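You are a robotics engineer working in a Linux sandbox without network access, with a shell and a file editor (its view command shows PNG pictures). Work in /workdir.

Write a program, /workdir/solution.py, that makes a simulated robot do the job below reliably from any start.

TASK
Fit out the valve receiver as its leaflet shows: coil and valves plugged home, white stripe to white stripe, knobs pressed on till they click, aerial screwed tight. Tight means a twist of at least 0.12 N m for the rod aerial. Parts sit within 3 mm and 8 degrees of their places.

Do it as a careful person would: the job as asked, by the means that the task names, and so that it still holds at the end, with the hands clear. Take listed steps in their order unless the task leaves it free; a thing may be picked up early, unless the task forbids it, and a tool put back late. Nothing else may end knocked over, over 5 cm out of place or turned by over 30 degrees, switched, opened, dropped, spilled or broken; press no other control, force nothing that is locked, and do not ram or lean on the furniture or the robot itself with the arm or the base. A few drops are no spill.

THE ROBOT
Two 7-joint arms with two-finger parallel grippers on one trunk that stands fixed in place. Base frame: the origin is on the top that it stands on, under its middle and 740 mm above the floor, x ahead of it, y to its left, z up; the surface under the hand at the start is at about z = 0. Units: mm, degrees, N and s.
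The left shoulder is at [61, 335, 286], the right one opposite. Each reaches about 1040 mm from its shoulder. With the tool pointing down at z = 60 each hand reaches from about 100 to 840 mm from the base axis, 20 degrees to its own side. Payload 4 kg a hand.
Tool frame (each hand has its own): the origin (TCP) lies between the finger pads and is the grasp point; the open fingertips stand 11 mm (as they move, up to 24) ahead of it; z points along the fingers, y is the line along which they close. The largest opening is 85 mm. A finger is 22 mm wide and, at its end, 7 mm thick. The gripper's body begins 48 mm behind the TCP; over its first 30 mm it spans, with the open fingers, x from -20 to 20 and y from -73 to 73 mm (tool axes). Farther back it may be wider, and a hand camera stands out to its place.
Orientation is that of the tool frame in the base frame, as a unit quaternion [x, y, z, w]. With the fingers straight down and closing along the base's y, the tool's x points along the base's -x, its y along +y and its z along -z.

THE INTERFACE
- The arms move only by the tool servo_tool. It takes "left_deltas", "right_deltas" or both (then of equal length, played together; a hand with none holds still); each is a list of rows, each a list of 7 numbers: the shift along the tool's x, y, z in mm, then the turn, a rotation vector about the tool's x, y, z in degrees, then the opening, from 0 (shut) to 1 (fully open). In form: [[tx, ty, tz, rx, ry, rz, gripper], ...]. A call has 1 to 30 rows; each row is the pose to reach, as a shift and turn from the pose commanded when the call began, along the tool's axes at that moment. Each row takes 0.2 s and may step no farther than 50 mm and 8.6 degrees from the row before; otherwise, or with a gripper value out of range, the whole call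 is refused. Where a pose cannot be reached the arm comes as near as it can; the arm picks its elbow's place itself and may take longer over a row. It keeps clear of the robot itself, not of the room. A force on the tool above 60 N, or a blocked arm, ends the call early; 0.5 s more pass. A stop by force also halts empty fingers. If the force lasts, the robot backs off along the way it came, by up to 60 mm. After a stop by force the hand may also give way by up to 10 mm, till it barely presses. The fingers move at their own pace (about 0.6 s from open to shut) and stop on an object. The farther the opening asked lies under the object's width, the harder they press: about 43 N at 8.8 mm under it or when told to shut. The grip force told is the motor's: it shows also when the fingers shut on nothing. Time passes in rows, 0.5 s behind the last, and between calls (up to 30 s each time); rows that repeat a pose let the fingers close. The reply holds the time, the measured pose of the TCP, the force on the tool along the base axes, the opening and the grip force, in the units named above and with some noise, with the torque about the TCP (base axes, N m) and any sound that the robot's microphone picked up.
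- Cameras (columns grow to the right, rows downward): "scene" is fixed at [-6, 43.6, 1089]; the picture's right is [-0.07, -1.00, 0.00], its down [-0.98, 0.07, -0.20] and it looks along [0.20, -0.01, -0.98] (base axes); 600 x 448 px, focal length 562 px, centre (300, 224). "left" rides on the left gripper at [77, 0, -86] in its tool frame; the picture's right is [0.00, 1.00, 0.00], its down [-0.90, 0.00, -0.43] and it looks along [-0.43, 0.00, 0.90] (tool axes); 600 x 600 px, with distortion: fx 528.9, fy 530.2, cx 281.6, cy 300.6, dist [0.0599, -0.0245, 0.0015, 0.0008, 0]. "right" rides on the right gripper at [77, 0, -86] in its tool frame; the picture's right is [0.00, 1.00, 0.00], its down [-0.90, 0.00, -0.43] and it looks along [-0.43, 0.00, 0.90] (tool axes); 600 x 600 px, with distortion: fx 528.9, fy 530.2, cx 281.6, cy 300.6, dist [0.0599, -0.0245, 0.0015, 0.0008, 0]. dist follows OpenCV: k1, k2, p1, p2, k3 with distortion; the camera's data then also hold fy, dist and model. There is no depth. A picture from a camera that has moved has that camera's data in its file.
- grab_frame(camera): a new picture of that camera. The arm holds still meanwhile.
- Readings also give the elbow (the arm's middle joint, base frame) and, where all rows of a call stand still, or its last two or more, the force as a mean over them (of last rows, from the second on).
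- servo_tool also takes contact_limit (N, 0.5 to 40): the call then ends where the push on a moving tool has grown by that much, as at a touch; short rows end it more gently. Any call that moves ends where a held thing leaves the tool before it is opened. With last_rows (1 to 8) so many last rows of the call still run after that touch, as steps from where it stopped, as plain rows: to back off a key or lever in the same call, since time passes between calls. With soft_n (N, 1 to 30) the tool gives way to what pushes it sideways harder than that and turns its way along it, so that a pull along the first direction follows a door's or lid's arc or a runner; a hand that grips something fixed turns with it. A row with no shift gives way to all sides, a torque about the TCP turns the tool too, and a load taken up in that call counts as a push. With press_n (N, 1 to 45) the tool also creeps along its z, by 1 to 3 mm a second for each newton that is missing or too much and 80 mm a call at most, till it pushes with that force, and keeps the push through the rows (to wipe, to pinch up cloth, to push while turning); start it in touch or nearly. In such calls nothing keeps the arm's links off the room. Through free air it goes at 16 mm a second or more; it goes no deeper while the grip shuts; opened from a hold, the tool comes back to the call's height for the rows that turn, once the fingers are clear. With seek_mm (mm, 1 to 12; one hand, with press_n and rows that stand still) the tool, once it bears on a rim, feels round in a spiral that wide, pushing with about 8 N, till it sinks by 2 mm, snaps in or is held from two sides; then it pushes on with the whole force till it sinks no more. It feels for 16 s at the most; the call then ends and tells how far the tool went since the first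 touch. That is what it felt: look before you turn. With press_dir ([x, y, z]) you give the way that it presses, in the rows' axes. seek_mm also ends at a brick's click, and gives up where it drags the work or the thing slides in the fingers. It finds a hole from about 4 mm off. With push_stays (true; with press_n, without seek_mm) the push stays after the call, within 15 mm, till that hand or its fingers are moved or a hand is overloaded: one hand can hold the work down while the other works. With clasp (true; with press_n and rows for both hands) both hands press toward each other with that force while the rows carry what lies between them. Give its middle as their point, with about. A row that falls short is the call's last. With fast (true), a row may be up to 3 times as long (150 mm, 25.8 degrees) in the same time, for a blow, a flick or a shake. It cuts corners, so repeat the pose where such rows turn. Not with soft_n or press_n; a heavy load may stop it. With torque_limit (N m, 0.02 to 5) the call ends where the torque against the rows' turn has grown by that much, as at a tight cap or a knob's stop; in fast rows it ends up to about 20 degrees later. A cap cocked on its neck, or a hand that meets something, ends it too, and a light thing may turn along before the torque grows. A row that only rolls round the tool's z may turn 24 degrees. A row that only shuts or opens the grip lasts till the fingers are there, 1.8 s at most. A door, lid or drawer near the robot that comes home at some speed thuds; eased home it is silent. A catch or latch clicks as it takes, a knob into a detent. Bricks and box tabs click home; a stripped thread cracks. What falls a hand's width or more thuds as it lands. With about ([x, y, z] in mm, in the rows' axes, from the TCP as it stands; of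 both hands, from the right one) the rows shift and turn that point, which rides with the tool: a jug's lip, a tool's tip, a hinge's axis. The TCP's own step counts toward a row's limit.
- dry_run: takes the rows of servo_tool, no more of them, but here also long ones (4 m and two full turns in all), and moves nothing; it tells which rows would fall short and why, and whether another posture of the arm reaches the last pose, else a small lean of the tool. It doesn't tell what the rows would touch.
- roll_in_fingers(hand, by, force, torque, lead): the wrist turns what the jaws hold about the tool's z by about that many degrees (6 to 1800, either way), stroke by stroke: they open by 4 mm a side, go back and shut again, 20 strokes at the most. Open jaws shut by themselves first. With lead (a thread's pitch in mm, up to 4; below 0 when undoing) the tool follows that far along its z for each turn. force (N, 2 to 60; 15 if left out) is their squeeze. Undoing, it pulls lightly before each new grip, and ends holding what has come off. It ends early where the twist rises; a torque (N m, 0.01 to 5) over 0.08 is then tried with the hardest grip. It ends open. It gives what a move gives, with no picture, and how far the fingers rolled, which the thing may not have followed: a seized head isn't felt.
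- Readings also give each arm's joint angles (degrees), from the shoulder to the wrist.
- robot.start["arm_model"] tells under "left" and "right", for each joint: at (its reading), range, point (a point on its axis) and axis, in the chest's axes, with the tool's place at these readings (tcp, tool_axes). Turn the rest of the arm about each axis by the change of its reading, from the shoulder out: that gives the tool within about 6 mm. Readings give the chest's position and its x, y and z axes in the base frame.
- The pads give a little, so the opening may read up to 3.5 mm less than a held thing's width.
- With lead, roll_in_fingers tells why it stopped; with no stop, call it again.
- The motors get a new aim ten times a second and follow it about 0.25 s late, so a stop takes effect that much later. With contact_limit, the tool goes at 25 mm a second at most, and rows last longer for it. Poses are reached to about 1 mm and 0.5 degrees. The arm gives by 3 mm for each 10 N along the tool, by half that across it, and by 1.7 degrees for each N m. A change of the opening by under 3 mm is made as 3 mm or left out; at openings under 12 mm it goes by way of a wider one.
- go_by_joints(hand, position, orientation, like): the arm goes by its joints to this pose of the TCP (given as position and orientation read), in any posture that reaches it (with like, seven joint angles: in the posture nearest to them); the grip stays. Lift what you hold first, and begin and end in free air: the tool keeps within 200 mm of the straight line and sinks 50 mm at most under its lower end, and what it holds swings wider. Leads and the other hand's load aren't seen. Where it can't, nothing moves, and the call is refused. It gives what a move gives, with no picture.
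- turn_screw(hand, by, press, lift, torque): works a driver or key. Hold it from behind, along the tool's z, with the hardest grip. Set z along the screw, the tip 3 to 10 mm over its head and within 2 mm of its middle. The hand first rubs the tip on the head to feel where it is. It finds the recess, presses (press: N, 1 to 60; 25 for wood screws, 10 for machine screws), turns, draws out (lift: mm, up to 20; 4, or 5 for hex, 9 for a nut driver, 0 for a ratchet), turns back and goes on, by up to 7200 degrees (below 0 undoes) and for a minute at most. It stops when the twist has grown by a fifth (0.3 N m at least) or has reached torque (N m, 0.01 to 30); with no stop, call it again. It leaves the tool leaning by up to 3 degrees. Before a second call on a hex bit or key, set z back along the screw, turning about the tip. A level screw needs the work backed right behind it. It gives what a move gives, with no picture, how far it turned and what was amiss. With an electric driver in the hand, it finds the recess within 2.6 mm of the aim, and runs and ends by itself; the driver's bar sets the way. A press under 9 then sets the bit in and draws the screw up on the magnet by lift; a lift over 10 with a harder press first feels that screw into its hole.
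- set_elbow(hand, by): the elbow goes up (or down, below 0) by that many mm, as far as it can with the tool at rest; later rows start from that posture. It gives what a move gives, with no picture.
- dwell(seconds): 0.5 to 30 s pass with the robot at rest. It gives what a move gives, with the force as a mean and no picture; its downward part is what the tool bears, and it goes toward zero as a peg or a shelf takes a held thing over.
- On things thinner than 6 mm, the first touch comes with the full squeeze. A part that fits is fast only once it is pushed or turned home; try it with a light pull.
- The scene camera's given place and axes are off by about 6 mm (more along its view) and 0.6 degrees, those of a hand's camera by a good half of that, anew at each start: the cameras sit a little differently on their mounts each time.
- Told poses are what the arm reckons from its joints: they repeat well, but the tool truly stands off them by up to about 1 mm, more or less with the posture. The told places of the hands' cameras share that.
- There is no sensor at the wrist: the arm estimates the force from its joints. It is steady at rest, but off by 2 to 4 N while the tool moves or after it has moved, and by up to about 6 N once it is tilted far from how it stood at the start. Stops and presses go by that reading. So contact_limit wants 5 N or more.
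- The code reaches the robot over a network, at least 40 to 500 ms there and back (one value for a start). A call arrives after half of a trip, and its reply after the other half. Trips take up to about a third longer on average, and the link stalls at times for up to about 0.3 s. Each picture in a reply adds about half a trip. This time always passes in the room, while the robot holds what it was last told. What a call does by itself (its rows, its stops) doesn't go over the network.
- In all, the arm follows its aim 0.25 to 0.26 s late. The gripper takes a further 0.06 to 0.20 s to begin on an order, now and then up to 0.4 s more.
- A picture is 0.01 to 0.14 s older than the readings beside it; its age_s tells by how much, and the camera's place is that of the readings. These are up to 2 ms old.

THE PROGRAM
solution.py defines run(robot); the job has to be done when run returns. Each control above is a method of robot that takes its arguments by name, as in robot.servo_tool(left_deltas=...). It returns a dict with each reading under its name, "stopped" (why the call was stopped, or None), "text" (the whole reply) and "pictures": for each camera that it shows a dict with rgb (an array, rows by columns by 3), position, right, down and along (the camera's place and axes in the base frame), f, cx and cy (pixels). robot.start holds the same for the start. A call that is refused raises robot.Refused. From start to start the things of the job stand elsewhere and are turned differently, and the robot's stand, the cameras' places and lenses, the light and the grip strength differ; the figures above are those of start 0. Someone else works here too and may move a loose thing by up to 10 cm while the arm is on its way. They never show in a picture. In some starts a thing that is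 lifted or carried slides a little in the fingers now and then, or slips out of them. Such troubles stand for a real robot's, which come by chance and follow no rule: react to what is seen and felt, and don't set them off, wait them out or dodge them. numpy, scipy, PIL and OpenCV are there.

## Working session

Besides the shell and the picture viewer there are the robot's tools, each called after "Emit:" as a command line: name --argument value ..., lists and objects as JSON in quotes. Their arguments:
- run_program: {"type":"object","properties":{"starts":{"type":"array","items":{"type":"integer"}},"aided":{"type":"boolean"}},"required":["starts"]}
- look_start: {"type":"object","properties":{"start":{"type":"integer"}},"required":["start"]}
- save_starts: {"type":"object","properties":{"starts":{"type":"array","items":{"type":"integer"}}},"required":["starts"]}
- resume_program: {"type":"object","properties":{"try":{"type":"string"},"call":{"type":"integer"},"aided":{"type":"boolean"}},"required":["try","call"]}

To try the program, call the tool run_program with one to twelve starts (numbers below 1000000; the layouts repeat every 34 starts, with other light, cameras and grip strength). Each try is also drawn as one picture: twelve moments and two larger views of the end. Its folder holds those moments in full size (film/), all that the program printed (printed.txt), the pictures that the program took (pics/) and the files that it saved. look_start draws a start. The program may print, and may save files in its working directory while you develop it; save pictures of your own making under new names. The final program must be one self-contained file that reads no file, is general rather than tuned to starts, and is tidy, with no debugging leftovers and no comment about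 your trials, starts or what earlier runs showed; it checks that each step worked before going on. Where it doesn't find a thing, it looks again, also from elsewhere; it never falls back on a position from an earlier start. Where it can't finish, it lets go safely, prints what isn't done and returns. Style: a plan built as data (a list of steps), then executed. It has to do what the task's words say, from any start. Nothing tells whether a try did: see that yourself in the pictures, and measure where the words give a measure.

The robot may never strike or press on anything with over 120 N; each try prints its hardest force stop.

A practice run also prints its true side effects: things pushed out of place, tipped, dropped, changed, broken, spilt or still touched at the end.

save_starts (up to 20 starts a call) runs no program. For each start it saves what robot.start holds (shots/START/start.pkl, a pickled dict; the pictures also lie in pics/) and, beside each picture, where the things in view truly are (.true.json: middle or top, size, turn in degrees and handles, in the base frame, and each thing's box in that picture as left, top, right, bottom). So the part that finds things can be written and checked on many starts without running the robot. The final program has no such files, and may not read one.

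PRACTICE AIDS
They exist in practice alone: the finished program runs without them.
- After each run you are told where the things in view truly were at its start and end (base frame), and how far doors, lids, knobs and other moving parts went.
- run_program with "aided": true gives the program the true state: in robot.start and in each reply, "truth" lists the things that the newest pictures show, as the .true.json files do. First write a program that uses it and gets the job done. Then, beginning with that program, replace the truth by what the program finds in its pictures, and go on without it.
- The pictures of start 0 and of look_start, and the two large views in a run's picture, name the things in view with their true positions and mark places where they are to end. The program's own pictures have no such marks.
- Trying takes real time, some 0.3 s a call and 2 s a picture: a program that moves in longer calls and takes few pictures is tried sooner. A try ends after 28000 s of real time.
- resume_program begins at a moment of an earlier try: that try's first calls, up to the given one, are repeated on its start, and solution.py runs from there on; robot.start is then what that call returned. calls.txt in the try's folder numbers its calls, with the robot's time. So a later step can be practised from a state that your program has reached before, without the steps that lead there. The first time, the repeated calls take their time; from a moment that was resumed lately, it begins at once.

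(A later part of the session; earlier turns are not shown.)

Emit:
run_program --starts '[72,73,77,79,80,82,83,84,86,87,89,90]'

```text
start 72: the program ran to its end; ended at 1371 s after 553 calls; force stops 0; side effects: none; picture: runs/034_start72/film.png
truly, at the start (base frame, mm): receiver cabinet middle [328.0, -68.0, 49.0], turned -93.0 degrees; green coil middle [442.0, -110.0, 25.0], turned 3.0 degrees; red valve middle [206.0, 26.0, 24.0], turned -160.0 degrees; gold valve middle [230.0, -374.0, 24.0], turned 89.0 degrees; silver valve middle [455.0, 211.0, 26.0], turned 45.0 degrees; clear valve middle [331.0, 300.0, 26.0], turned 28.0 degrees; small cream knob middle [416.0, 265.0, 19.0], turned -67.0 degrees; large orange knob middle [393.0, -395.0, 19.0], turned 22.0 degrees; rod aerial middle [224.0, -308.0, 88.0], turned 87.0 degrees; valve receiver leaflet middle [639.0, -85.0, 133.0], turned -87.0 degrees; beige work board middle [318.0, -68.0, 17.0], turned -93.0 degrees
truly, at the end (base frame, mm): receiver cabinet middle [328.0, -69.0, 49.0], turned -94.0 degrees; green coil middle [369.0, 53.0, 119.0], turned -94.0 degrees; red valve middle [365.0, -9.0, 124.0], turned -94.0 degrees; gold valve middle [362.0, -70.0, 125.0], turned -94.0 degrees; silver valve middle [358.0, -133.0, 129.0], turned -94.0 degrees; clear valve middle [354.0, -194.0, 133.0], turned -94.0 degrees; small cream knob middle [298.0, 33.0, 86.0], turned 110.0 degrees; large orange knob middle [290.0, -96.0, 86.0], turned 135.0 degrees; rod aerial middle [280.0, -190.0, 142.0], turned 107.0 degrees; folded yellow t-shirt middle [117.0, -705.0, 31.0], turned -89.0 degrees; folded yellow t-shirt middle [120.0, -701.0, 10.0], turned -91.0 degrees
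[381] Trouble: the red valve does not go into its place.
[541] Trouble: the gold valve has shifted in the left hand.
[587] Trouble: the gold valve has shifted in the left hand.
[1371] The receiver is fitted out.
cpu 74 t 1371

start 73: the program ran to its end; ended at 1241 s after 484 calls; force stops 0; side effects: none; picture: runs/034_start73/film.png
truly, at the start (base frame, mm): receiver cabinet middle [234.0, -64.0, 49.0], turned -95.0 degrees; green coil middle [250.0, -344.0, 25.0], turned -103.0 degrees; red valve middle [193.0, 283.0, 24.0], turned 125.0 degrees; gold valve middle [434.0, -314.0, 24.0], turned 129.0 degrees; silver valve middle [435.0, 20.0, 26.0], turned -97.0 degrees; clear valve middle [376.0, 286.0, 28.0], turned 73.0 degrees; small cream knob middle [277.0, 281.0, 19.0], turned 132.0 degrees; large orange knob middle [341.0, -349.0, 19.0], turned 49.0 degrees; rod aerial middle [231.0, -281.0, 88.0], turned 90.0 degrees; valve receiver leaflet middle [599.0, -45.0, 133.0], turned -90.0 degrees; beige work board middle [311.0, -36.0, 17.0], turned -90.0 degrees
truly, at the end (base frame, mm): receiver cabinet middle [234.0, -64.0, 49.0], turned -96.0 degrees; green coil middle [279.0, 56.0, 119.0], turned -96.0 degrees; red valve middle [274.0, -5.0, 124.0], turned -96.0 degrees; gold valve middle [268.0, -67.0, 125.0], turned -96.0 degrees; silver valve middle [262.0, -129.0, 129.0], turned -96.0 degrees; clear valve middle [256.0, -190.0, 133.0], turned -96.0 degrees; small cream knob middle [208.0, 39.0, 86.0], turned -154.0 degrees; large orange knob middle [195.0, -90.0, 86.0], turned -58.0 degrees; rod aerial middle [182.0, -183.0, 142.0], turned 174.0 degrees; folded yellow t-shirt middle [67.0, -655.0, 31.0],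 turned -89.0 degrees; folded yellow t-shirt middle [70.0, -651.0, 10.0], turned -91.0 degrees
[1241] The receiver is fitted out.
cpu 71 t 1241

start 77: the program ran to its end; ended at 1215 s after 538 calls; force stops 0; side effects: none; picture: runs/034_start77/film.png
truly, at the start (base frame, mm): receiver cabinet middle [360.0, -87.0, 49.0], turned 93.0 degrees; green coil middle [303.0, -443.0, 25.0], turned -176.0 degrees; red valve middle [208.0, 5.0, 24.0], turned 145.0 degrees; gold valve middle [356.0, -331.0, 61.0], turned -90.0 degrees; silver valve middle [491.0, 208.0, 26.0], turned 15.0 degrees; clear valve middle [361.0, 159.0, 70.0], turned -90.0 degrees; small cream knob middle [390.0, 261.0, 19.0], turned -142.0 degrees; large orange knob middle [385.0, -380.0, 19.0], turned 73.0 degrees; rod aerial middle [281.0, -331.0, 88.0], turned 90.0 degrees; valve receiver leaflet middle [640.0, -93.0, 133.0], turned -89.0 degrees; beige work board middle [361.0, -86.0, 17.0], turned -90.0 degrees
truly, at the end (base frame, mm): receiver cabinet middle [361.0, -87.0, 49.0], turned 93.0 degrees; green coil middle [333.0, -213.0, 119.0], turned 93.0 degrees; red valve middle [330.0, -151.0, 125.0], turned 93.0 degrees; gold valve middle [327.0, -89.0, 125.0], turned 93.0 degrees; silver valve middle [323.0, -27.0, 129.0], turned 93.0 degrees; clear valve middle [321.0, 35.0, 133.0], turned 93.0 degrees; small cream knob middle [401.0, -185.0, 86.0], turned 180.0 degrees; large orange knob middle [395.0, -56.0, 86.0], turned -169.0 degrees; rod aerial middle [394.0, 38.0, 142.0], turned -57.0 degrees; folded yellow t-shirt middle [117.0, -705.0, 31.0], turned -89.0 degrees; folded yellow t-shirt middle [120.0, -701.0, 10.0], turned -91.0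 degrees
[313] Trouble: the red valve has shifted in the left hand.
[1214] The receiver is fitted out.
cpu 76 t 1214

start 79: the program ran to its end; ended at 1440 s after 628 calls; force stops 0; side effects: none; picture: runs/034_start79/film.png
truly, at the start (base frame, mm): receiver cabinet middle [316.0, 29.0, 49.0], turned -69.0 degrees; green coil middle [470.0, -274.0, 25.0], turned 81.0 degrees; red valve middle [216.0, 305.0, 24.0], turned -151.0 degrees; gold valve middle [349.0, -396.0, 20.0], turned -127.0 degrees; silver valve middle [413.0, 327.0, 26.0], turned -115.0 degrees; clear valve middle [439.0, 375.0, 28.0], turned -83.0 degrees; small cream knob middle [511.0, 274.0, 19.0], turned -121.0 degrees; large orange knob middle [317.0, -294.0, 19.0], turned -153.0 degrees; rod aerial middle [281.0, -231.0, 88.0], turned 90.0 degrees; valve receiver leaflet middle [648.0, 13.0, 133.0], turned -90.0 degrees; beige work board middle [361.0, 14.0, 17.0], turned -90.0 degrees
truly, at the end (base frame, mm): receiver cabinet middle [316.0, 29.0, 49.0], turned -69.0 degrees; green coil middle [304.0, 157.0, 119.0], turned -69.0 degrees; red valve middle [326.0, 99.0, 125.0], turned -69.0 degrees; gold valve middle [348.0, 41.0, 124.0], turned -69.0 degrees; silver valve middle [370.0, -17.0, 129.0], turned -69.0 degrees; clear valve middle [391.0, -75.0, 133.0], turned -69.0 degrees; small cream knob middle [247.0, 110.0, 86.0], turned 78.0 degrees; large orange knob middle [293.0, -12.0, 86.0], turned 119.0 degrees; rod aerial middle [322.0, -101.0, 142.0], turned -49.0 degrees; folded yellow t-shirt middle [117.0, -605.0, 31.0], turned -89.0 degrees; folded yellow t-shirt middle [120.0, -601.0, 10.0], turned -91.0 degrees
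[593] Trouble: the clear valve slipped out of the left hand.
[710] Trouble: the clear valve has shifted in the right hand.
[755] Trouble: the clear valve has shifted in the right hand.
[801] Trouble: the clear valve has shifted in the right hand.
[980] Trouble: the cream knob slipped out of the left hand.
[1440] The receiver is fitted out.
cpu 97 t 1440

start 80: the program ran to its end; ended at 1217 s after 497 calls; force stops 0; side effects: none; picture: runs/034_start80/film.png
truly, at the start (base frame, mm): receiver cabinet middle [230.0, -80.0, 49.0], turned -121.0 degrees; green coil middle [420.0, -379.0, 25.0], turned 109.0 degrees; red valve middle [146.0, 192.0, 24.0], turned 164.0 degrees; gold valve middle [435.0, -299.0, 24.0], turned -123.0 degrees; silver valve middle [313.0, 239.0, 26.0], turned 140.0 degrees; clear valve middle [433.0, 109.0, 28.0], turned -56.0 degrees; small cream knob middle [297.0, 274.0, 19.0], turned -44.0 degrees; large orange knob middle [311.0, -459.0, 19.0], turned -91.0 degrees; rod aerial middle [236.0, -338.0, 88.0], turned 91.0 degrees; valve receiver leaflet middle [592.0, -124.0, 133.0], turned -90.0 degrees; beige work board middle [311.0, -92.0, 17.0], turned -89.0 degrees
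truly, at the end (base frame, mm): receiver cabinet middle [230.0, -80.0, 49.0], turned -121.0 degrees; green coil middle [323.0, 9.0, 119.0], turned -121.0 degrees; red valve middle [291.0, -45.0, 124.0], turned -121.0 degrees; gold valve middle [259.0, -98.0, 124.0], turned -121.0 degrees; silver valve middle [227.0, -151.0, 129.0], turned -121.0 degrees; clear valve middle [195.0, -204.0, 133.0], turned -121.0 degrees; small cream knob middle [251.0, 24.0, 86.0], turned 37.0 degrees; large orange knob middle [184.0, -87.0, 86.0], turned -142.0 degrees; rod aerial middle [132.0, -166.0, 142.0], turned -160.0 degrees; folded yellow t-shirt middle [67.0, -705.0, 31.0], turned -89.0 degrees; folded yellow t-shirt middle [70.0, -701.0, 10.0], turned -91.0 degrees
[1217] The receiver is fitted out.
cpu 73 t 1217

start 82: the program ran to its end; ended at 1460 s after 547 calls; force stops 0; side effects: none; picture: runs/034_start82/film.png
truly, at the start (base frame, mm): receiver cabinet middle [320.0, -49.0, 49.0], turned -90.0 degrees; green coil middle [421.0, -431.0, 25.0], turned -141.0 degrees; red valve middle [193.0, 52.0, 24.0], turned 174.0 degrees; gold valve middle [480.0, -62.0, 24.0], turned 67.0 degrees; silver valve middle [381.0, 208.0, 26.0], turned 117.0 degrees; clear valve middle [289.0, 247.0, 28.0], turned -94.0 degrees; small cream knob middle [375.0, 284.0, 19.0], turned -57.0 degrees; large orange knob middle [288.0, -386.0, 19.0], turned 20.0 degrees; rod aerial middle [281.0, -331.0, 88.0], turned 90.0 degrees; beige work board middle [361.0, -86.0, 17.0], turned -90.0 degrees; valve receiver leaflet middle [637.0, -100.0, 133.0], turned -90.0 degrees
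truly, at the end (base frame, mm): receiver cabinet middle [320.0, -49.0, 49.0], turned -90.0 degrees; green coil middle [354.0, 75.0, 119.0], turned -90.0 degrees; red valve middle [354.0, 13.0, 124.0], turned -90.0 degrees; gold valve middle [354.0, -49.0, 124.0], turned -90.0 degrees; silver valve middle [353.0, -111.0, 129.0], turned -90.0 degrees; clear valve middle [353.0, -173.0, 133.0], turned -90.0 degrees; small cream knob middle [284.0, 51.0, 86.0], turned 123.0 degrees; large orange knob middle [284.0, -79.0, 86.0], turned -10.0 degrees; rod aerial middle [279.0, -173.0, 142.0], turned -70.0 degrees; folded yellow t-shirt middle [117.0, -705.0, 31.0], turned -89.0 degrees; folded yellow t-shirt middle [120.0, -701.0, 10.0], turned -91.0 degrees
[981] Trouble: the right hand did not get hold of the orange knob.
[1460] The receiver is fitted out.
cpu 92 t 1460

start 83: the program ran to its end; ended at 1192 s after 514 calls; force stops 0; side effects: none; picture: runs/034_start83/film.png
truly, at the start (base frame, mm): receiver cabinet middle [283.0, -87.0, 46.0], turned -12.0 degrees; green coil middle [362.0, -468.0, 24.0], turned -45.0 degrees; red valve middle [218.0, 275.0, 24.0], turned 159.0 degrees; gold valve middle [286.0, -431.0, 24.0], turned 46.0 degrees; silver valve middle [418.0, 285.0, 25.0], turned -29.0 degrees; clear valve middle [418.0, 209.0, 28.0], turned -66.0 degrees; small cream knob middle [303.0, 284.0, 19.0], turned 155.0 degrees; large orange knob middle [484.0, -394.0, 19.0], turned 112.0 degrees; rod aerial middle [278.0, -332.0, 88.0], turned 91.0 degrees; beige work board middle [355.0, -86.0, 17.0], turned -89.0 degrees; valve receiver leaflet middle [641.0, -87.0, 133.0], turned -89.0 degrees
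truly, at the end (base frame, mm): receiver cabinet middle [283.0, -88.0, 46.0], turned -12.0 degrees; red valve middle [228.0, -42.0, 121.0], turned -12.0 degrees; gold valve middle [288.0, -55.0, 122.0], turned -12.0 degrees; silver valve middle [349.0, -68.0, 128.0], turned -12.0 degrees; clear valve middle [410.0, -81.0, 133.0], turned -12.0 degrees; small cream knob middle [177.0, -103.0, 82.0], turned -118.0 degrees; large orange knob middle [305.0, -130.0, 84.0], turned 153.0 degrees; rod aerial middle [395.0, -153.0, 141.0], turned -80.0 degrees; folded yellow t-shirt middle [117.0, -705.0, 31.0], turned -89.0 degrees; folded yellow t-shirt middle [120.0, -701.0, 10.0], turned -91.0 degrees
[684] Trouble: the clear valve has shifted in the right hand.
[1192] The receiver is fitted out.
cpu 67 t 1192

start 84: the program ran to its end; ended at 2627 s after 1065 calls; force stops 0; side effects: none; picture: runs/034_start84/film.png
truly, at the start (base frame, mm): receiver cabinet middle [332.0, -51.0, 49.0], turned 77.0 degrees; green coil middle [489.0, -323.0, 25.0], turned 44.0 degrees; red valve middle [184.0, -124.0, 23.0], turned -146.0 degrees; gold valve middle [476.0, -61.0, 24.0], turned 80.0 degrees; silver valve middle [500.0, 229.0, 26.0], turned 4.0 degrees; clear valve middle [296.0, 289.0, 26.0], turned 168.0 degrees; small cream knob middle [420.0, 281.0, 19.0], turned 1.0 degrees; large orange knob middle [426.0, -418.0, 19.0], turned 39.0 degrees; rod aerial middle [281.0, -331.0, 88.0], turned 90.0 degrees; beige work board middle [361.0, -86.0, 17.0], turned -90.0 degrees; valve receiver leaflet middle [645.0, -91.0, 133.0], turned -90.0 degrees
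truly, at the end (base frame, mm): receiver cabinet middle [332.0, -51.0, 49.0], turned 77.0 degrees; green coil middle [270.0, -164.0, 119.0], turned 77.0 degrees; red valve middle [285.0, -104.0, 124.0], turned 77.0 degrees; gold valve middle [299.0, -43.0, 124.0], turned 77.0 degrees; silver valve middle [314.0, 17.0, 129.0], turned 77.0 degrees; clear valve middle [328.0, 77.0, 134.0], turned 77.0 degrees; small cream knob middle [344.0, -157.0, 86.0], turned 148.0 degrees; large orange knob middle [374.0, -30.0, 86.0], turned -137.0 degrees; rod aerial middle [400.0, 60.0, 142.0], turned -43.0 degrees; folded yellow t-shirt middle [117.0, -705.0, 31.0], turned -89.0 degrees; folded yellow t-shirt middle [120.0, -701.0, 10.0], turned -91.0 degrees
[550] Trouble: the gold valve does not go into its place.
[592] Trouble: the gold valve has shifted in the left hand.
[638] Trouble: the gold valve has shifted in the left hand.
[737] Trouble: the gold valve does not go into its place.
[1070] Trouble: the clear valve has shifted in the right hand.
[1118] Trouble: the clear valve has shifted in the right hand.
[1167] Trouble: the clear valve has shifted in the right hand.
[1515] Trouble: the rod aerial is not on its stud.
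[1640] Trouble: the left hand did not get hold of the rod aerial.
[1743] Trouble: the rod aerial is not where it was.
[1860] Trouble: the left hand did not get hold of the rod aerial.
[1977] Trouble: the rod aerial is not where it was.
[2091] Trouble: the rod aerial is not where it was.
[2336] Trouble: the left hand did not get where it should.
[2388] Trouble: the left hand did not get where it should.
[2444] Trouble: the left hand did not get where it should.
[2495] Trouble: the left hand did not get where it should.
[2546] Trouble: the left hand did not get where it should.
[2607] Trouble: the left hand did not get where it should.
[2626] Not done: screw on the aerial; take the hands clear.
cpu 318 t 2626

start 86: the program ran to its end; ended at 1393 s after 604 calls; force stops 0; side effects: none; picture: runs/034_start86/film.png
truly, at the start (base frame, mm): receiver cabinet middle [315.0, -63.0, 46.0], turned -5.0 degrees; green coil middle [499.0, -248.0, 25.0], turned 11.0 degrees; red valve middle [195.0, 105.0, 24.0], turned 46.0 degrees; gold valve middle [384.0, -429.0, 21.0], turned 176.0 degrees; silver valve middle [406.0, 318.0, 26.0], turned -137.0 degrees; clear valve middle [501.0, 227.0, 28.0], turned -137.0 degrees; small cream knob middle [345.0, 337.0, 19.0], turned 175.0 degrees; large orange knob middle [413.0, -368.0, 19.0], turned 122.0 degrees; rod aerial middle [281.0, -281.0, 88.0], turned 90.0 degrees; valve receiver leaflet middle [637.0, -50.0, 133.0], turned -90.0 degrees; beige work board middle [361.0, -36.0, 17.0], turned -90.0 degrees
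truly, at the end (base frame, mm): receiver cabinet middle [315.0, -63.0, 46.0], turned -5.0 degrees; green coil middle [193.0, -20.0, 115.0], turned -5.0 degrees; red valve middle [255.0, -25.0, 121.0], turned -5.0 degrees; gold valve middle [316.0, -30.0, 123.0], turned -5.0 degrees; silver valve middle [379.0, -34.0, 128.0], turned -5.0 degrees; clear valve middle [440.0, -39.0, 133.0], turned -5.0 degrees; small cream knob middle [212.0, -91.0, 82.0], turned -57.0 degrees; large orange knob middle [342.0, -102.0, 84.0], turned -129.0 degrees; rod aerial middle [434.0, -113.0, 141.0], turned -65.0 degrees; folded yellow t-shirt middle [117.0, -655.0, 31.0], turned -89.0 degrees; folded yellow t-shirt middle [120.0, -651.0, 10.0], turned -91.0 degrees
[474] Trouble: the gold valve has shifted in the left hand.
[635] Trouble: the silver valve has shifted in the right hand.
[974] Trouble: the orange knob slipped out of the right hand.
[1393] The receiver is fitted out.
cpu 83 t 1393

start 87: the program ran to its end; ended at 1265 s after 600 calls; force stops 0; side effects: none; picture: runs/034_start87/film.png
truly, at the start (base frame, mm): receiver cabinet middle [362.0, -103.0, 49.0], turned -90.0 degrees; green coil middle [313.0, -403.0, 25.0], turned -92.0 degrees; red valve middle [219.0, -2.0, 24.0], turned -61.0 degrees; gold valve middle [482.0, -357.0, 24.0], turned -18.0 degrees; silver valve middle [387.0, 261.0, 26.0], turned -82.0 degrees; clear valve middle [353.0, 142.0, 70.0], turned -90.0 degrees; small cream knob middle [474.0, 38.0, 19.0], turned 28.0 degrees; large orange knob middle [471.0, -151.0, 19.0], turned 123.0 degrees; rod aerial middle [270.0, -347.0, 88.0], turned 90.0 degrees; valve receiver leaflet middle [637.0, -100.0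, 133.0], turned -90.0 degrees; beige work board middle [352.0, -103.0, 17.0], turned -90.0 degrees
truly, at the end (base frame, mm): receiver cabinet middle [362.0, -103.0, 49.0], turned -90.0 degrees; green coil middle [397.0, 21.0, 119.0], turned -90.0 degrees; red valve middle [396.0, -41.0, 124.0], turned -90.0 degrees; gold valve middle [396.0, -103.0, 125.0], turned -90.0 degrees; silver valve middle [395.0, -165.0, 129.0], turned -90.0 degrees; clear valve middle [395.0, -227.0, 133.0], turned -90.0 degrees; small cream knob middle [327.0, -2.0, 86.0], turned 28.0 degrees; large orange knob middle [326.0, -132.0, 86.0], turned -87.0 degrees; rod aerial middle [321.0, -226.0, 142.0], turned -80.0 degrees; folded yellow t-shirt middle [117.0, -705.0, 31.0], turned -89.0 degrees; folded yellow t-shirt middle [120.0, -701.0, 10.0], turned -91.0 degrees
[479] Trouble: the gold valve does not go into its place.
[540] Trouble: the gold valve has shifted in the left hand.
[1265] The receiver is fitted out.
cpu 75 t 1265

start 89: the program ran to its end; ended at 1414 s after 571 calls; force stops 0; side effects: none; picture: runs/034_start89/film.png
truly, at the start (base frame, mm): receiver cabinet middle [305.0, -81.0, 49.0], turned -89.0 degrees; green coil middle [369.0, -382.0, 25.0], turned -81.0 degrees; red valve middle [160.0, -112.0, 24.0], turned 16.0 degrees; gold valve middle [260.0, -440.0, 24.0], turned -24.0 degrees; silver valve middle [419.0, 125.0, 26.0], turned -51.0 degrees; clear valve middle [420.0, -34.0, 28.0], turned 5.0 degrees; small cream knob middle [427.0, 214.0, 19.0], turned -156.0 degrees; large orange knob middle [359.0, -490.0, 10.0], turned -155.0 degrees; rod aerial middle [219.0, -328.0, 88.0], turned 91.0 degrees; valve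 receiver leaflet middle [592.0, -71.0, 133.0], turned -90.0 degrees; beige work board middle [295.0, -81.0, 17.0], turned -89.0 degrees
truly, at the end (base frame, mm): receiver cabinet middle [305.0, -81.0, 49.0], turned -89.0 degrees; green coil middle [337.0, 43.0, 119.0], turned -89.0 degrees; red valve middle [338.0, -19.0, 124.0], turned -89.0 degrees; gold valve middle [339.0, -81.0, 124.0], turned -89.0 degrees; silver valve middle [340.0, -143.0, 129.0], turned -89.0 degrees; clear valve middle [341.0, -205.0, 133.0], turned -89.0 degrees; small cream knob middle [267.0, 18.0, 86.0], turned 24.0 degrees; large orange knob middle [269.0, -112.0, 86.0], turned 87.0 degrees; rod aerial middle [266.0, -206.0, 142.0], turned -81.0 degrees; folded yellow t-shirt middle [67.0, -705.0, 31.0], turned -89.0 degrees; folded yellow t-shirt middle [70.0, -701.0, 10.0], turned -91.0 degrees
[211] Trouble: the green coil has shifted in the left hand.
[260] Trouble: the green coil has shifted in the left hand.
[309] Trouble: the green coil has shifted in the left hand.
[1414] The receiver is fitted out.
cpu 77 t 1414

start 90: the program ran to its end; ended at 1288 s after 594 calls; force stops 0; side effects: none; picture: runs/034_start90/film.png
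truly, at the start (base frame, mm): receiver cabinet middle [264.0, -26.0, 46.0], turned -5.0 degrees; green coil middle [443.0, -228.0, 25.0], turned 13.0 degrees; red valve middle [43.0, 142.0, 15.0], turned 161.0 degrees; gold valve middle [447.0, -304.0, 24.0], turned 131.0 degrees; silver valve middle [452.0, 242.0, 26.0], turned -156.0 degrees; clear valve middle [356.0, 321.0, 28.0], turned -82.0 degrees; small cream knob middle [236.0, 293.0, 19.0], turned -147.0 degrees; large orange knob middle [250.0, -401.0, 19.0], turned -40.0 degrees; rod aerial middle [231.0, -281.0, 88.0], turned 90.0 degrees; valve receiver leaflet middle [587.0, -50.0, 133.0], turned -90.0 degrees; beige work board middle [311.0, -36.0, 17.0], turned -90.0 degrees
truly, at the end (base frame, mm): receiver cabinet middle [264.0, -27.0, 46.0], turned -5.0 degrees; green coil middle [143.0, 17.0, 115.0], turned -5.0 degrees; red valve middle [204.0, 12.0, 121.0], turned -5.0 degrees; gold valve middle [266.0, 7.0, 122.0], turned -5.0 degrees; silver valve middle [328.0, 2.0, 128.0], turned -5.0 degrees; clear valve middle [389.0, -3.0, 133.0], turned -5.0 degrees; small cream knob middle [161.0, -54.0, 82.0], turned 54.0 degrees; large orange knob middle [291.0, -65.0, 84.0], turned -95.0 degrees; rod aerial middle [383.0, -77.0, 141.0], turned 154.0 degrees; folded yellow t-shirt middle [67.0, -655.0, 31.0], turned -89.0 degrees; folded yellow t-shirt middle [70.0, -651.0, 10.0], turned -91.0 degrees
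[1288] The receiver is fitted out.
cpu 75 t 1288
```

```bash
cd /workdir && tmp/S 034; tmp/L 034 84 1455 1520 330
```

```text
034_start72 leant 0 snaps 7 thud 0 crack 0 press_down 0 put_down 0 seek 2 refused 0 rolls 6 tq 3 other: 
034_start73 leant 0 snaps 7 thud 0 crack 0 press_down 0 put_down 0 seek 0 refused 0 rolls 6 tq 3 other: 
034_start77 leant 0 snaps 7 thud 0 crack 0 press_down 1 put_down 0 seek 2 refused 0 rolls 6 tq 3 other: 
034_start79 leant 0 snaps 7 thud 1 crack 0 press_down 0 put_down 1 seek 3 refused 0 rolls 6 tq 3 other: 
034_start80 leant 0 snaps 7 thud 0 crack 0 press_down 0 put_down 0 seek 0 refused 5 rolls 6 tq 3 other: 
034_start82 leant 0 snaps 7 thud 0 crack 0 press_down 0 put_down 1 seek 1 refused 0 rolls 6 tq 3 other: 
034_start83 leant 0 snaps 7 thud 0 crack 0 press_down 0 put_down 0 seek 0 refused 0 rolls 6 tq 3 other: 
034_start84 leant 0 snaps 7 thud 0 crack 0 press_down 0 put_down 1 seek 6 refused 0 rolls 10 tq 0 other:       4 stopped: the jaws are shut, and hold nothing;
034_start86 leant 0 snaps 7 thud 1 crack 0 press_down 1 put_down 0 seek 1 refused 7 rolls 6 tq 3 other: 
034_start87 leant 0 snaps 7 thud 0 crack 0 press_down 0 put_down 0 seek 2 refused 30 rolls 6 tq 3 other: 
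034_start89 leant 0 snaps 7 thud 0 crack 0 press_down 1 put_down 0 seek 0 refused 0 rolls 6 tq 3 other: 
034_start90 leant 0 snaps 7 thud 0 crack 0 press_down 2 put_down 0 seek 1 refused 7 rolls 6 tq 3 other: 
1458.0 #666 go_by r [350.4 -70.9 345.5] J [9 2 1 115 -50 66 -30] F [-1.8 -0.2 -1.5] w 6.1 38.4 tz -0.18 
1458.0 #667 pic left
1463.7 #668 go_by r [350.2 -70.9 345.8] J [8 2 1 115 -50 66 60] F [-2.4 0.9 -0.8] w 6.1 38.3 tz -0.2 
1463.7 #669 pic left
1469.4 #670 go_by r [350. -71.2 345.7] J [7 2 0 115 -50 66 150] F [-0.8 -0.3 -0.9] w 6.1 38.3 tz 0.03 
1469.4 #671 pic left
1469.4 inspect right [0.6 0.2 93.8] [-0.1 -0.4 -100.]
1474.4 #672 go_by l [350. 332.1 329.8] J [4 -3 4 105 0 78 0] F [0.6 -0.6 -0.5] w 85.1 0.0 tz 0.12 
1482.7 #673 go_by r [399.4 55.5 270.6] J [47 29 -1 74 -1 76 4] F [-0.9 0.2 -0.8] w 6.1 38.6 tz 0.03 
1482.7 #674 pic right
1482.7 check_slip right 1.5 0.59 0.45
1482.7 confirm_cabinet 0.62 [329.9 -52.7 85.4 0.8 0.2 76.5]
1484.4 #675 servo r [400.2 56.5 210.4] J [47 32 -1 80 0 67 4] F [-0.5 0. -1.3] w 6.1 38.5 tz -0.06 
1484.4 #676 pic right
1484.4 check_slip right 1.6 0.57 0.45
1484.4 confirm_cabinet 0.58 [330.1 -53.1 85.3 0.9 0.5 76.5]
1485.8 #677 servo r [400.5 56.8 193.8] J [47 34 -1 81 -1 66 4] F [-0.8 0. -0.8] w 6.1 38.2 tz -0.05 
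1489.7 #678 servo r [400.7 57.5 175.3] J [47 34 -2 84 0 62 4] F [0.4 1.4 0.1] w 6.1 39.3 tz -0.1 {'cl': 5.0} STOP
1491.2 #679 servo r [400.7 57.4 175.3] J [47 34 -2 84 0 62 4] F [0.1 1.1 -0.3] w 6.1 39.4 tz -0.1 {'cl': 5.0} STOP
1491.2 standing_proud right [1.6 -0.6 5.5 -0.8 -0.1 140.]
1492.3 #680 servo r [399.9 56.9 175.5] J [47 35 -2 83 -1 62 4] F [-0.4 -0.1 0.2] w 24.0 0.0 tz -0.08 
1493.8 #681 servo r [400.6 57. 244.6] J [47 31 -2 76 0 73 3] F [-0.9 0.6 -0.6] w 24.0 0.1 tz 0.04 
1494.6 #682 servo r [400.1 56.8 243.9] J [47 31 -2 76 0 73 3] F [-0.9 0.7 -0.6] w 24.0 0.1 tz 0.03 
1495.8 #683 go_by r [400.3 57.1 236.2] J [48 31 -1 77 -1 72 -2] F [-1.3 -0.8 0.3] w 24.0 0.1 tz -0.1 
1495.8 > run_down right rod aerial
1497.4 #684 servo r [400.5 57.3 180.8] J [47 34 -1 83 -1 63 -1] F [-1.1 0.4 -0.4] w 24.0 0.0 tz 0.05 
1499.9 #685 roll_ r [400.5 57.3 180.8] J [47 34 -1 83 -1 63 -1] F [-1.1 0.8 -0.1] w 0.0 32.0 tz 0.0 {'by': 360} fingers rolled: 0.0 strokes: 0 stopped: the jaws are shut, and hold nothing
1501.0 #686 servo r [400.3 57.4 179.7] J [47 34 -1 83 -1 63 -1] F [-0.8 0.7 -0.2] w 0.0 32.2 tz -0.03 
1503.2 #687 roll_ r [400.4 57.4 179.8] J [47 34 -1 83 -1 63 -1] F [-0.8 0.6 -0.1] w 0.0 32.3 tz -0.04 {'by': 360} fingers rolled: 0.0 strokes: 0 stopped: the jaws are shut, and hold nothing
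1504.3 #688 servo r [400.3 57.4 179.8] J [47 34 -1 83 -1 63 -1] F [-0.8 0.7 -0.1] w 0.0 31.7 tz -0.03 
1506.4 #689 roll_ r [400.3 57.4 179.8] J [47 34 -1 83 -1 63 -1] F [-0.9 0.6 -0.1] w 0.0 32.0 tz -0.04 {'by': 360} fingers rolled: 0.0 strokes: 0 stopped: the jaws are shut, and hold nothing
1507.5 #690 servo r [400.3 57.2 177.5] J [48 34 -1 83 0 62 -2] F [-1.6 0.6 -0.7] w 0.0 31.5 tz -0.08 
1509.7 #691 roll_ r [400.3 57.2 177.5] J [48 34 -1 83 0 62 -2] F [-1.6 0.6 -0.6] w 0.0 31.8 tz -0.08 {'by': 360} fingers rolled: 0.0 strokes: 0 stopped: the jaws are shut, and hold nothing
1509.7 > tighten right rod aerial
1510.7 #692 servo r [400.3 57.2 177.5] J [48 34 -1 83 0 62 -2] F [-1.6 0.7 -0.6] w 16.8 0.1 tz -0.09 
1512.4 #693 servo r [400.3 56.9 175.4] J [44 35 -6 83 3 62 16] F [-0.8 -0.1 -0.5] w 16.8 0.2 tz -0.01 
1513.7 #694 servo r [400.3 57. 175.4] J [44 35 -6 83 3 62 16] F [-0.8 0. -0.5] w 0.0 32.0 tz -0.02 
1513.7 TROUBLE the rod aerial is not on its stud
1515.0 #695 servo r [400.3 57. 175.4] J [44 35 -6 83 3 62 16] F [-0.8 0. -0.5] w 24.8 0.1 tz 0.0 
1515.0 PRINT Trouble: the rod aerial is not on its stud.
1515.0 > recover 
1516.2 #696 servo r [401. 57.1 235.8] J [44 32 -7 77 3 72 16] F [-1.3 -0.9 0.7] w 24.8 0.2 tz 0.01 
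1517.3 #697 servo r [400.7 56.9 243.8] J [44 31 -7 76 3 73 16] F [-0.9 -0.1 -1.] w 24.8 0.1 tz 0.16 
1517.3 > screw_on rod aerial
1517.3 > set_on_stud rod aerial
1517.3 > pick_up rod aerial
1517.3 > find_again rod aerial
```

```bash
cd /workdir && tmp/L 034 84 1520 2400 170 | grep -v ' pic \|go_by\|confirm_cab\|dry' | head -120
```

```text
1528.6 #702 servo r [307.3 -449.7 389.2] J [-48 -21 0 113 -20 71 51] F [-0.4 1.9 -0.6] w 85.1 0.0 tz -0.04 
1543.6 find rod aerial False -
1543.6 find rod aerial False -
1568.5 find rod aerial False -
1568.5 find rod aerial False -
1600.5 find rod aerial True 0.38 [437.3 90.1 74.] [-95 18 27]
1600.5 > close_in rod aerial
1600.5 choose_grasp rod aerial left cost 15 w 5/25 at [400.6 101.4 104.8] lean 20 on part [-19.4 -4.2 45.]
1608.3 #727 servo l [397.2 49.7 384.6] J [56 1 -8 105 42 61 -81] F [1.1 -1.3 -0.7] w 25.6 0.0 tz 0.15 
1608.3 > look_twice left
1614.6 confirm rod aerial True 0.35 [432.5 93.9 64.3] [-96 17 22]
1614.6 confirm rod aerial True 0.37 [433. 94.5 64.2] [-96 16 22]
1614.6 choose_grasp rod aerial left cost 44 w 5/25 at [388.1 110.2 93.2] lean 23 on part [-17.7 -8. 52.1]
1629.1 #735 servo l [391.9 133.9 245.2] J [11 13 -1 109 -27 60 6] F [2.4 0.8 2.1] w 25.6 0.1 tz 0.06 
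1630.5 #736 servo l [391.8 134. 148.] J [9 22 -4 118 -33 43 17] F [1. 0.9 1.4] w 25.6 0.1 tz 0.01 
1630.5 confirm rod aerial True 0.28 [432. 93.3 64.4] [-95 22 22]
1630.5 choose_grasp rod aerial left cost 34 w 5/25 at [388.5 115. 91.4] lean 35 on part [-15.8 -11.3 52.1]
1634.6 #738 servo l [395. 149. 140.2] J [-6 28 -8 119 -44 48 37] F [1.2 0.3 1.2] w 25.6 0.0 tz 0.01 
1637.9 #739 servo l [388.6 114.8 91.3] J [-2 35 -11 122 -52 38 43] F [2.1 0.4 1.5] w 25.6 0.0 tz -0.02 {'cl': 8}
1639.2 #740 servo l [388.4 115.1 92.2] J [-2 35 -11 122 -52 38 43] F [1.3 2.7 3.9] w 0.0 32.1 tz -0.15 
1640.2 #741 servo l [388.2 115.2 90.9] J [-2 35 -11 122 -52 38 44] F [1.4 0.7 2.1] w 18.9 0.1 tz 0.01 
1640.2 TROUBLE the left hand did not get hold of the rod aerial
1640.2 PRINT Trouble: the left hand did not get hold of the rod aerial.
1640.2 > recover 
1641.5 #742 servo l [394.7 149.5 140.5] J [-5 28 -7 119 -44 48 38] F [0.9 1. 1.3] w 18.9 0.1 tz -0.17 
1643.1 #743 servo l [394.6 149.4 249.8] J [-4 16 -5 111 -37 65 23] F [2.1 0.7 0.9] w 18.9 0.0 tz -0.17 
1643.1 > screw_on rod aerial
1643.1 > set_on_stud rod aerial
1643.1 > pick_up rod aerial
1643.1 > find_again rod aerial
1647.6 #745 servo l [307.1 309.8 388.9] J [8 -28 0 116 4 67 -10] F [1.8 -1.1 0.4] w 85.1 0.0 tz 0.1 
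1666.2 find rod aerial False -
1666.2 find rod aerial False -
1691.3 find rod aerial False -
1691.3 find rod aerial False -
1723.3 find rod aerial True 0.26 [438.3 105.5 96.1] [-18 -98 -12]
1723.3 > close_in rod aerial
1723.3 choose_grasp rod aerial right cost 19 w 5/18 at [429.8 59.2 110.3] lean 7 on part [-19.9 -0.2 45.]
1736.4 #773 servo r [351.1 -508. 330.2] J [-32 4 0 98 0 78 0] F [-0.4 -0.3 -0.4] w 18.9 0.0 tz -0.01 
1736.4 > look_twice right
1742.6 confirm rod aerial True 0.25 [441.4 104.9 95.2] [-21 -96 -19]
1742.6 confirm rod aerial False 0.25 [441.4 104.9 95.2] [-21 -96 -19]
1742.6 find rod aerial False 0.25 [441.4 104.9 95.2] [-21 -96 -19]
1742.6 TROUBLE the rod aerial is not where it was
1742.6 PRINT Trouble: the rod aerial is not where it was.
1742.6 > recover 
1742.6 > screw_on rod aerial
1742.6 > set_on_stud rod aerial
1742.6 > pick_up rod aerial
1742.6 > find_again rod aerial
1756.1 #785 servo r [307.4 -450.2 388.9] J [-47 -21 0 113 -20 71 51] F [-0.4 1.2 0.9] w 85.1 0.0 tz -0.03 
1771.0 find rod aerial False -
1771.0 find rod aerial False -
1796.0 find rod aerial False -
1796.0 find rod aerial False -
1828.5 find rod aerial True 0.39 [439. 90.3 67.4] [-96 20 22]
1828.5 > close_in rod aerial
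1828.5 choose_grasp rod aerial left cost 31 w 5/25 at [397.4 106.9 95.4] lean 23 on part [-17.8 -7.9 49.1]
1836.7 #810 servo l [397.2 49.6 384.4] J [54 2 -10 104 42 62 -81] F [1.2 -0.6 -0.5] w 25.6 0.1 tz 0.24 
1836.7 > look_twice left
1844.1 confirm rod aerial True 0.30 [441.5 91.2 69.6] [-95 24 19]
1844.1 choose_grasp rod aerial left cost 31 w 5/25 at [396.9 110.5 96.8] lean 24 on part [-17.8 -7.8 52.1]
1848.4 #818 servo l [401.1 134.1 244.8] J [12 14 1 108 -28 60 -168] F [0.4 1.5 1.3] w 25.6 0.0 tz 0.04 
1849.9 #819 servo l [399.8 134.5 151.9] J [11 23 -1 117 -34 45 -157] F [0.5 0.8 -0.1] w 25.6 0.1 tz 0.2 
1849.9 confirm rod aerial True 0.32 [441.4 90.2 69.5] [-95 26 19]
1849.9 confirm rod aerial True 0.32 [441.4 90.1 69.5] [-95 26 19]
1849.9 choose_grasp rod aerial left cost 31 w 5/25 at [397.5 110.6 96.8] lean 24 on part [-17.9 -7.7 52.1]
1854.4 #821 servo l [401.6 134. 151.8] J [11 23 -1 116 -33 45 -156] F [1.5 0.2 0.9] w 25.6 0.0 tz -0.02 
1857.7 #822 servo l [397.2 110.1 96.6] J [12 30 -4 119 -39 35 -152] F [0.5 1.1 1.] w 25.6 0.0 tz 0.15 {'cl': 8}
1858.7 #823 servo l [397.3 110.2 96.7] J [12 30 -4 119 -39 35 -152] F [0.5 1.2 1.1] w 0.0 31.8 tz 0.15 
1860.0 #824 servo l [397.3 110.1 96.6] J [12 30 -4 119 -39 35 -152] F [0.5 1.2 1.1] w 18.9 0.1 tz 0.14 
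1860.0 TROUBLE the left hand did not get hold of the rod aerial
1860.0 PRINT Trouble: the left hand did not get hold of the rod aerial.
1860.0 > recover 
1861.2 #825 servo l [402. 134.4 151.4] J [11 23 0 116 -34 46 -156] F [1. 0. 1.2] w 18.9 0.1 tz -0.1 
1862.7 #826 servo l [401.7 134.4 248.7] J [14 14 3 107 -28 62 -166] F [0.4 0.2 1.4] w 18.9 0.0 tz -0.01 
1871.9 > screw_on rod aerial
1871.9 > set_on_stud rod aerial
1871.9 > pick_up rod aerial
1871.9 > find_again rod aerial
1875.4 #829 servo l [307.6 309.8 389.4] J [8 -28 0 116 4 67 -10] F [0.9 -0.5 -1.] w 84.8 0.1 tz -0.02 
1893.9 find rod aerial False -
1893.9 find rod aerial False -
1919.2 find rod aerial False -
1919.2 find rod aerial False -
1952.0 find rod aerial False -
1952.0 find rod aerial True 0.27 [206.2 -611.8 12.4] [-100 0 2]
1952.0 > close_in rod aerial
1952.0 choose_grasp rod aerial right cost 8 w 5/25 at [161.5 -611.8 27.2] lean 1 on part [-13.9 0. 45.]
1970.1 #857 servo r [351.1 -508.3 330.2] J [-29 5 3 97 0 78 0] F [-0.9 1. -0.6] w 24.8 0.1 tz -0.04 
1970.1 > look_twice right
1976.9 confirm rod aerial False 0.16 [206.2 -611.8 12.4] [-100 0 2]
1976.9 confirm rod aerial False 0.16 [206.2 -611.8 12.4] [-100 0 2]
1976.9 find rod aerial False 0.16 [206.2 -611.8 12.4] [-100 0 2]
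1976.9 TROUBLE the rod aerial is not where it was
1976.9 PRINT Trouble: the rod aerial is not where it was.
1976.9 > recover 
1976.9 > screw_on rod aerial
1976.9 > set_on_stud rod aerial
1976.9 > pick_up rod aerial
1976.9 > find_again rod aerial
1984.7 #868 servo r [307.7 -450. 389.3] J [-48 -21 0 113 -20 71 51] F [-0.9 0.2 0.] w 84.8 0.1 tz -0.01 
1999.6 find rod aerial False -
1999.6 find rod aerial False -
2025.4 find rod aerial False -
2025.4 find rod aerial False -
2058.1 find rod aerial False -
2058.1 find rod aerial False -
2058.1 find rod aerial True 0.24 [139. -615.7 19.5] [-100 -4 -3]
2058.1 > close_in rod aerial
2058.1 choose_grasp rod aerial right cost 8 w 5/25 at [93.6 -617.3 32.2] lean 2 on part [-13.9 0. 45.]
2083.3 #894 servo r [351.1 -508. 329.5] J [-30 4 2 98 0 78 0] F [-0.8 0.4 0.2] w 25.9 0.0 tz -0.06 
2083.3 > look_twice right
2090.9 confirm rod aerial False 0.21 [139. -615.7 19.5] [-100 -4 -3]
2090.9 confirm rod aerial False 0.21 [139. -615.7 19.5] [-100 -4 -3]
2090.9 find rod aerial False 0.21 [139. -615.7 19.5] [-100 -4 -3]
2090.9 TROUBLE the rod aerial is not where it was
2090.9 PRINT Trouble: the rod aerial is not where it was.
2090.9 > recover 
2090.9 > screw_on rod aerial
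```

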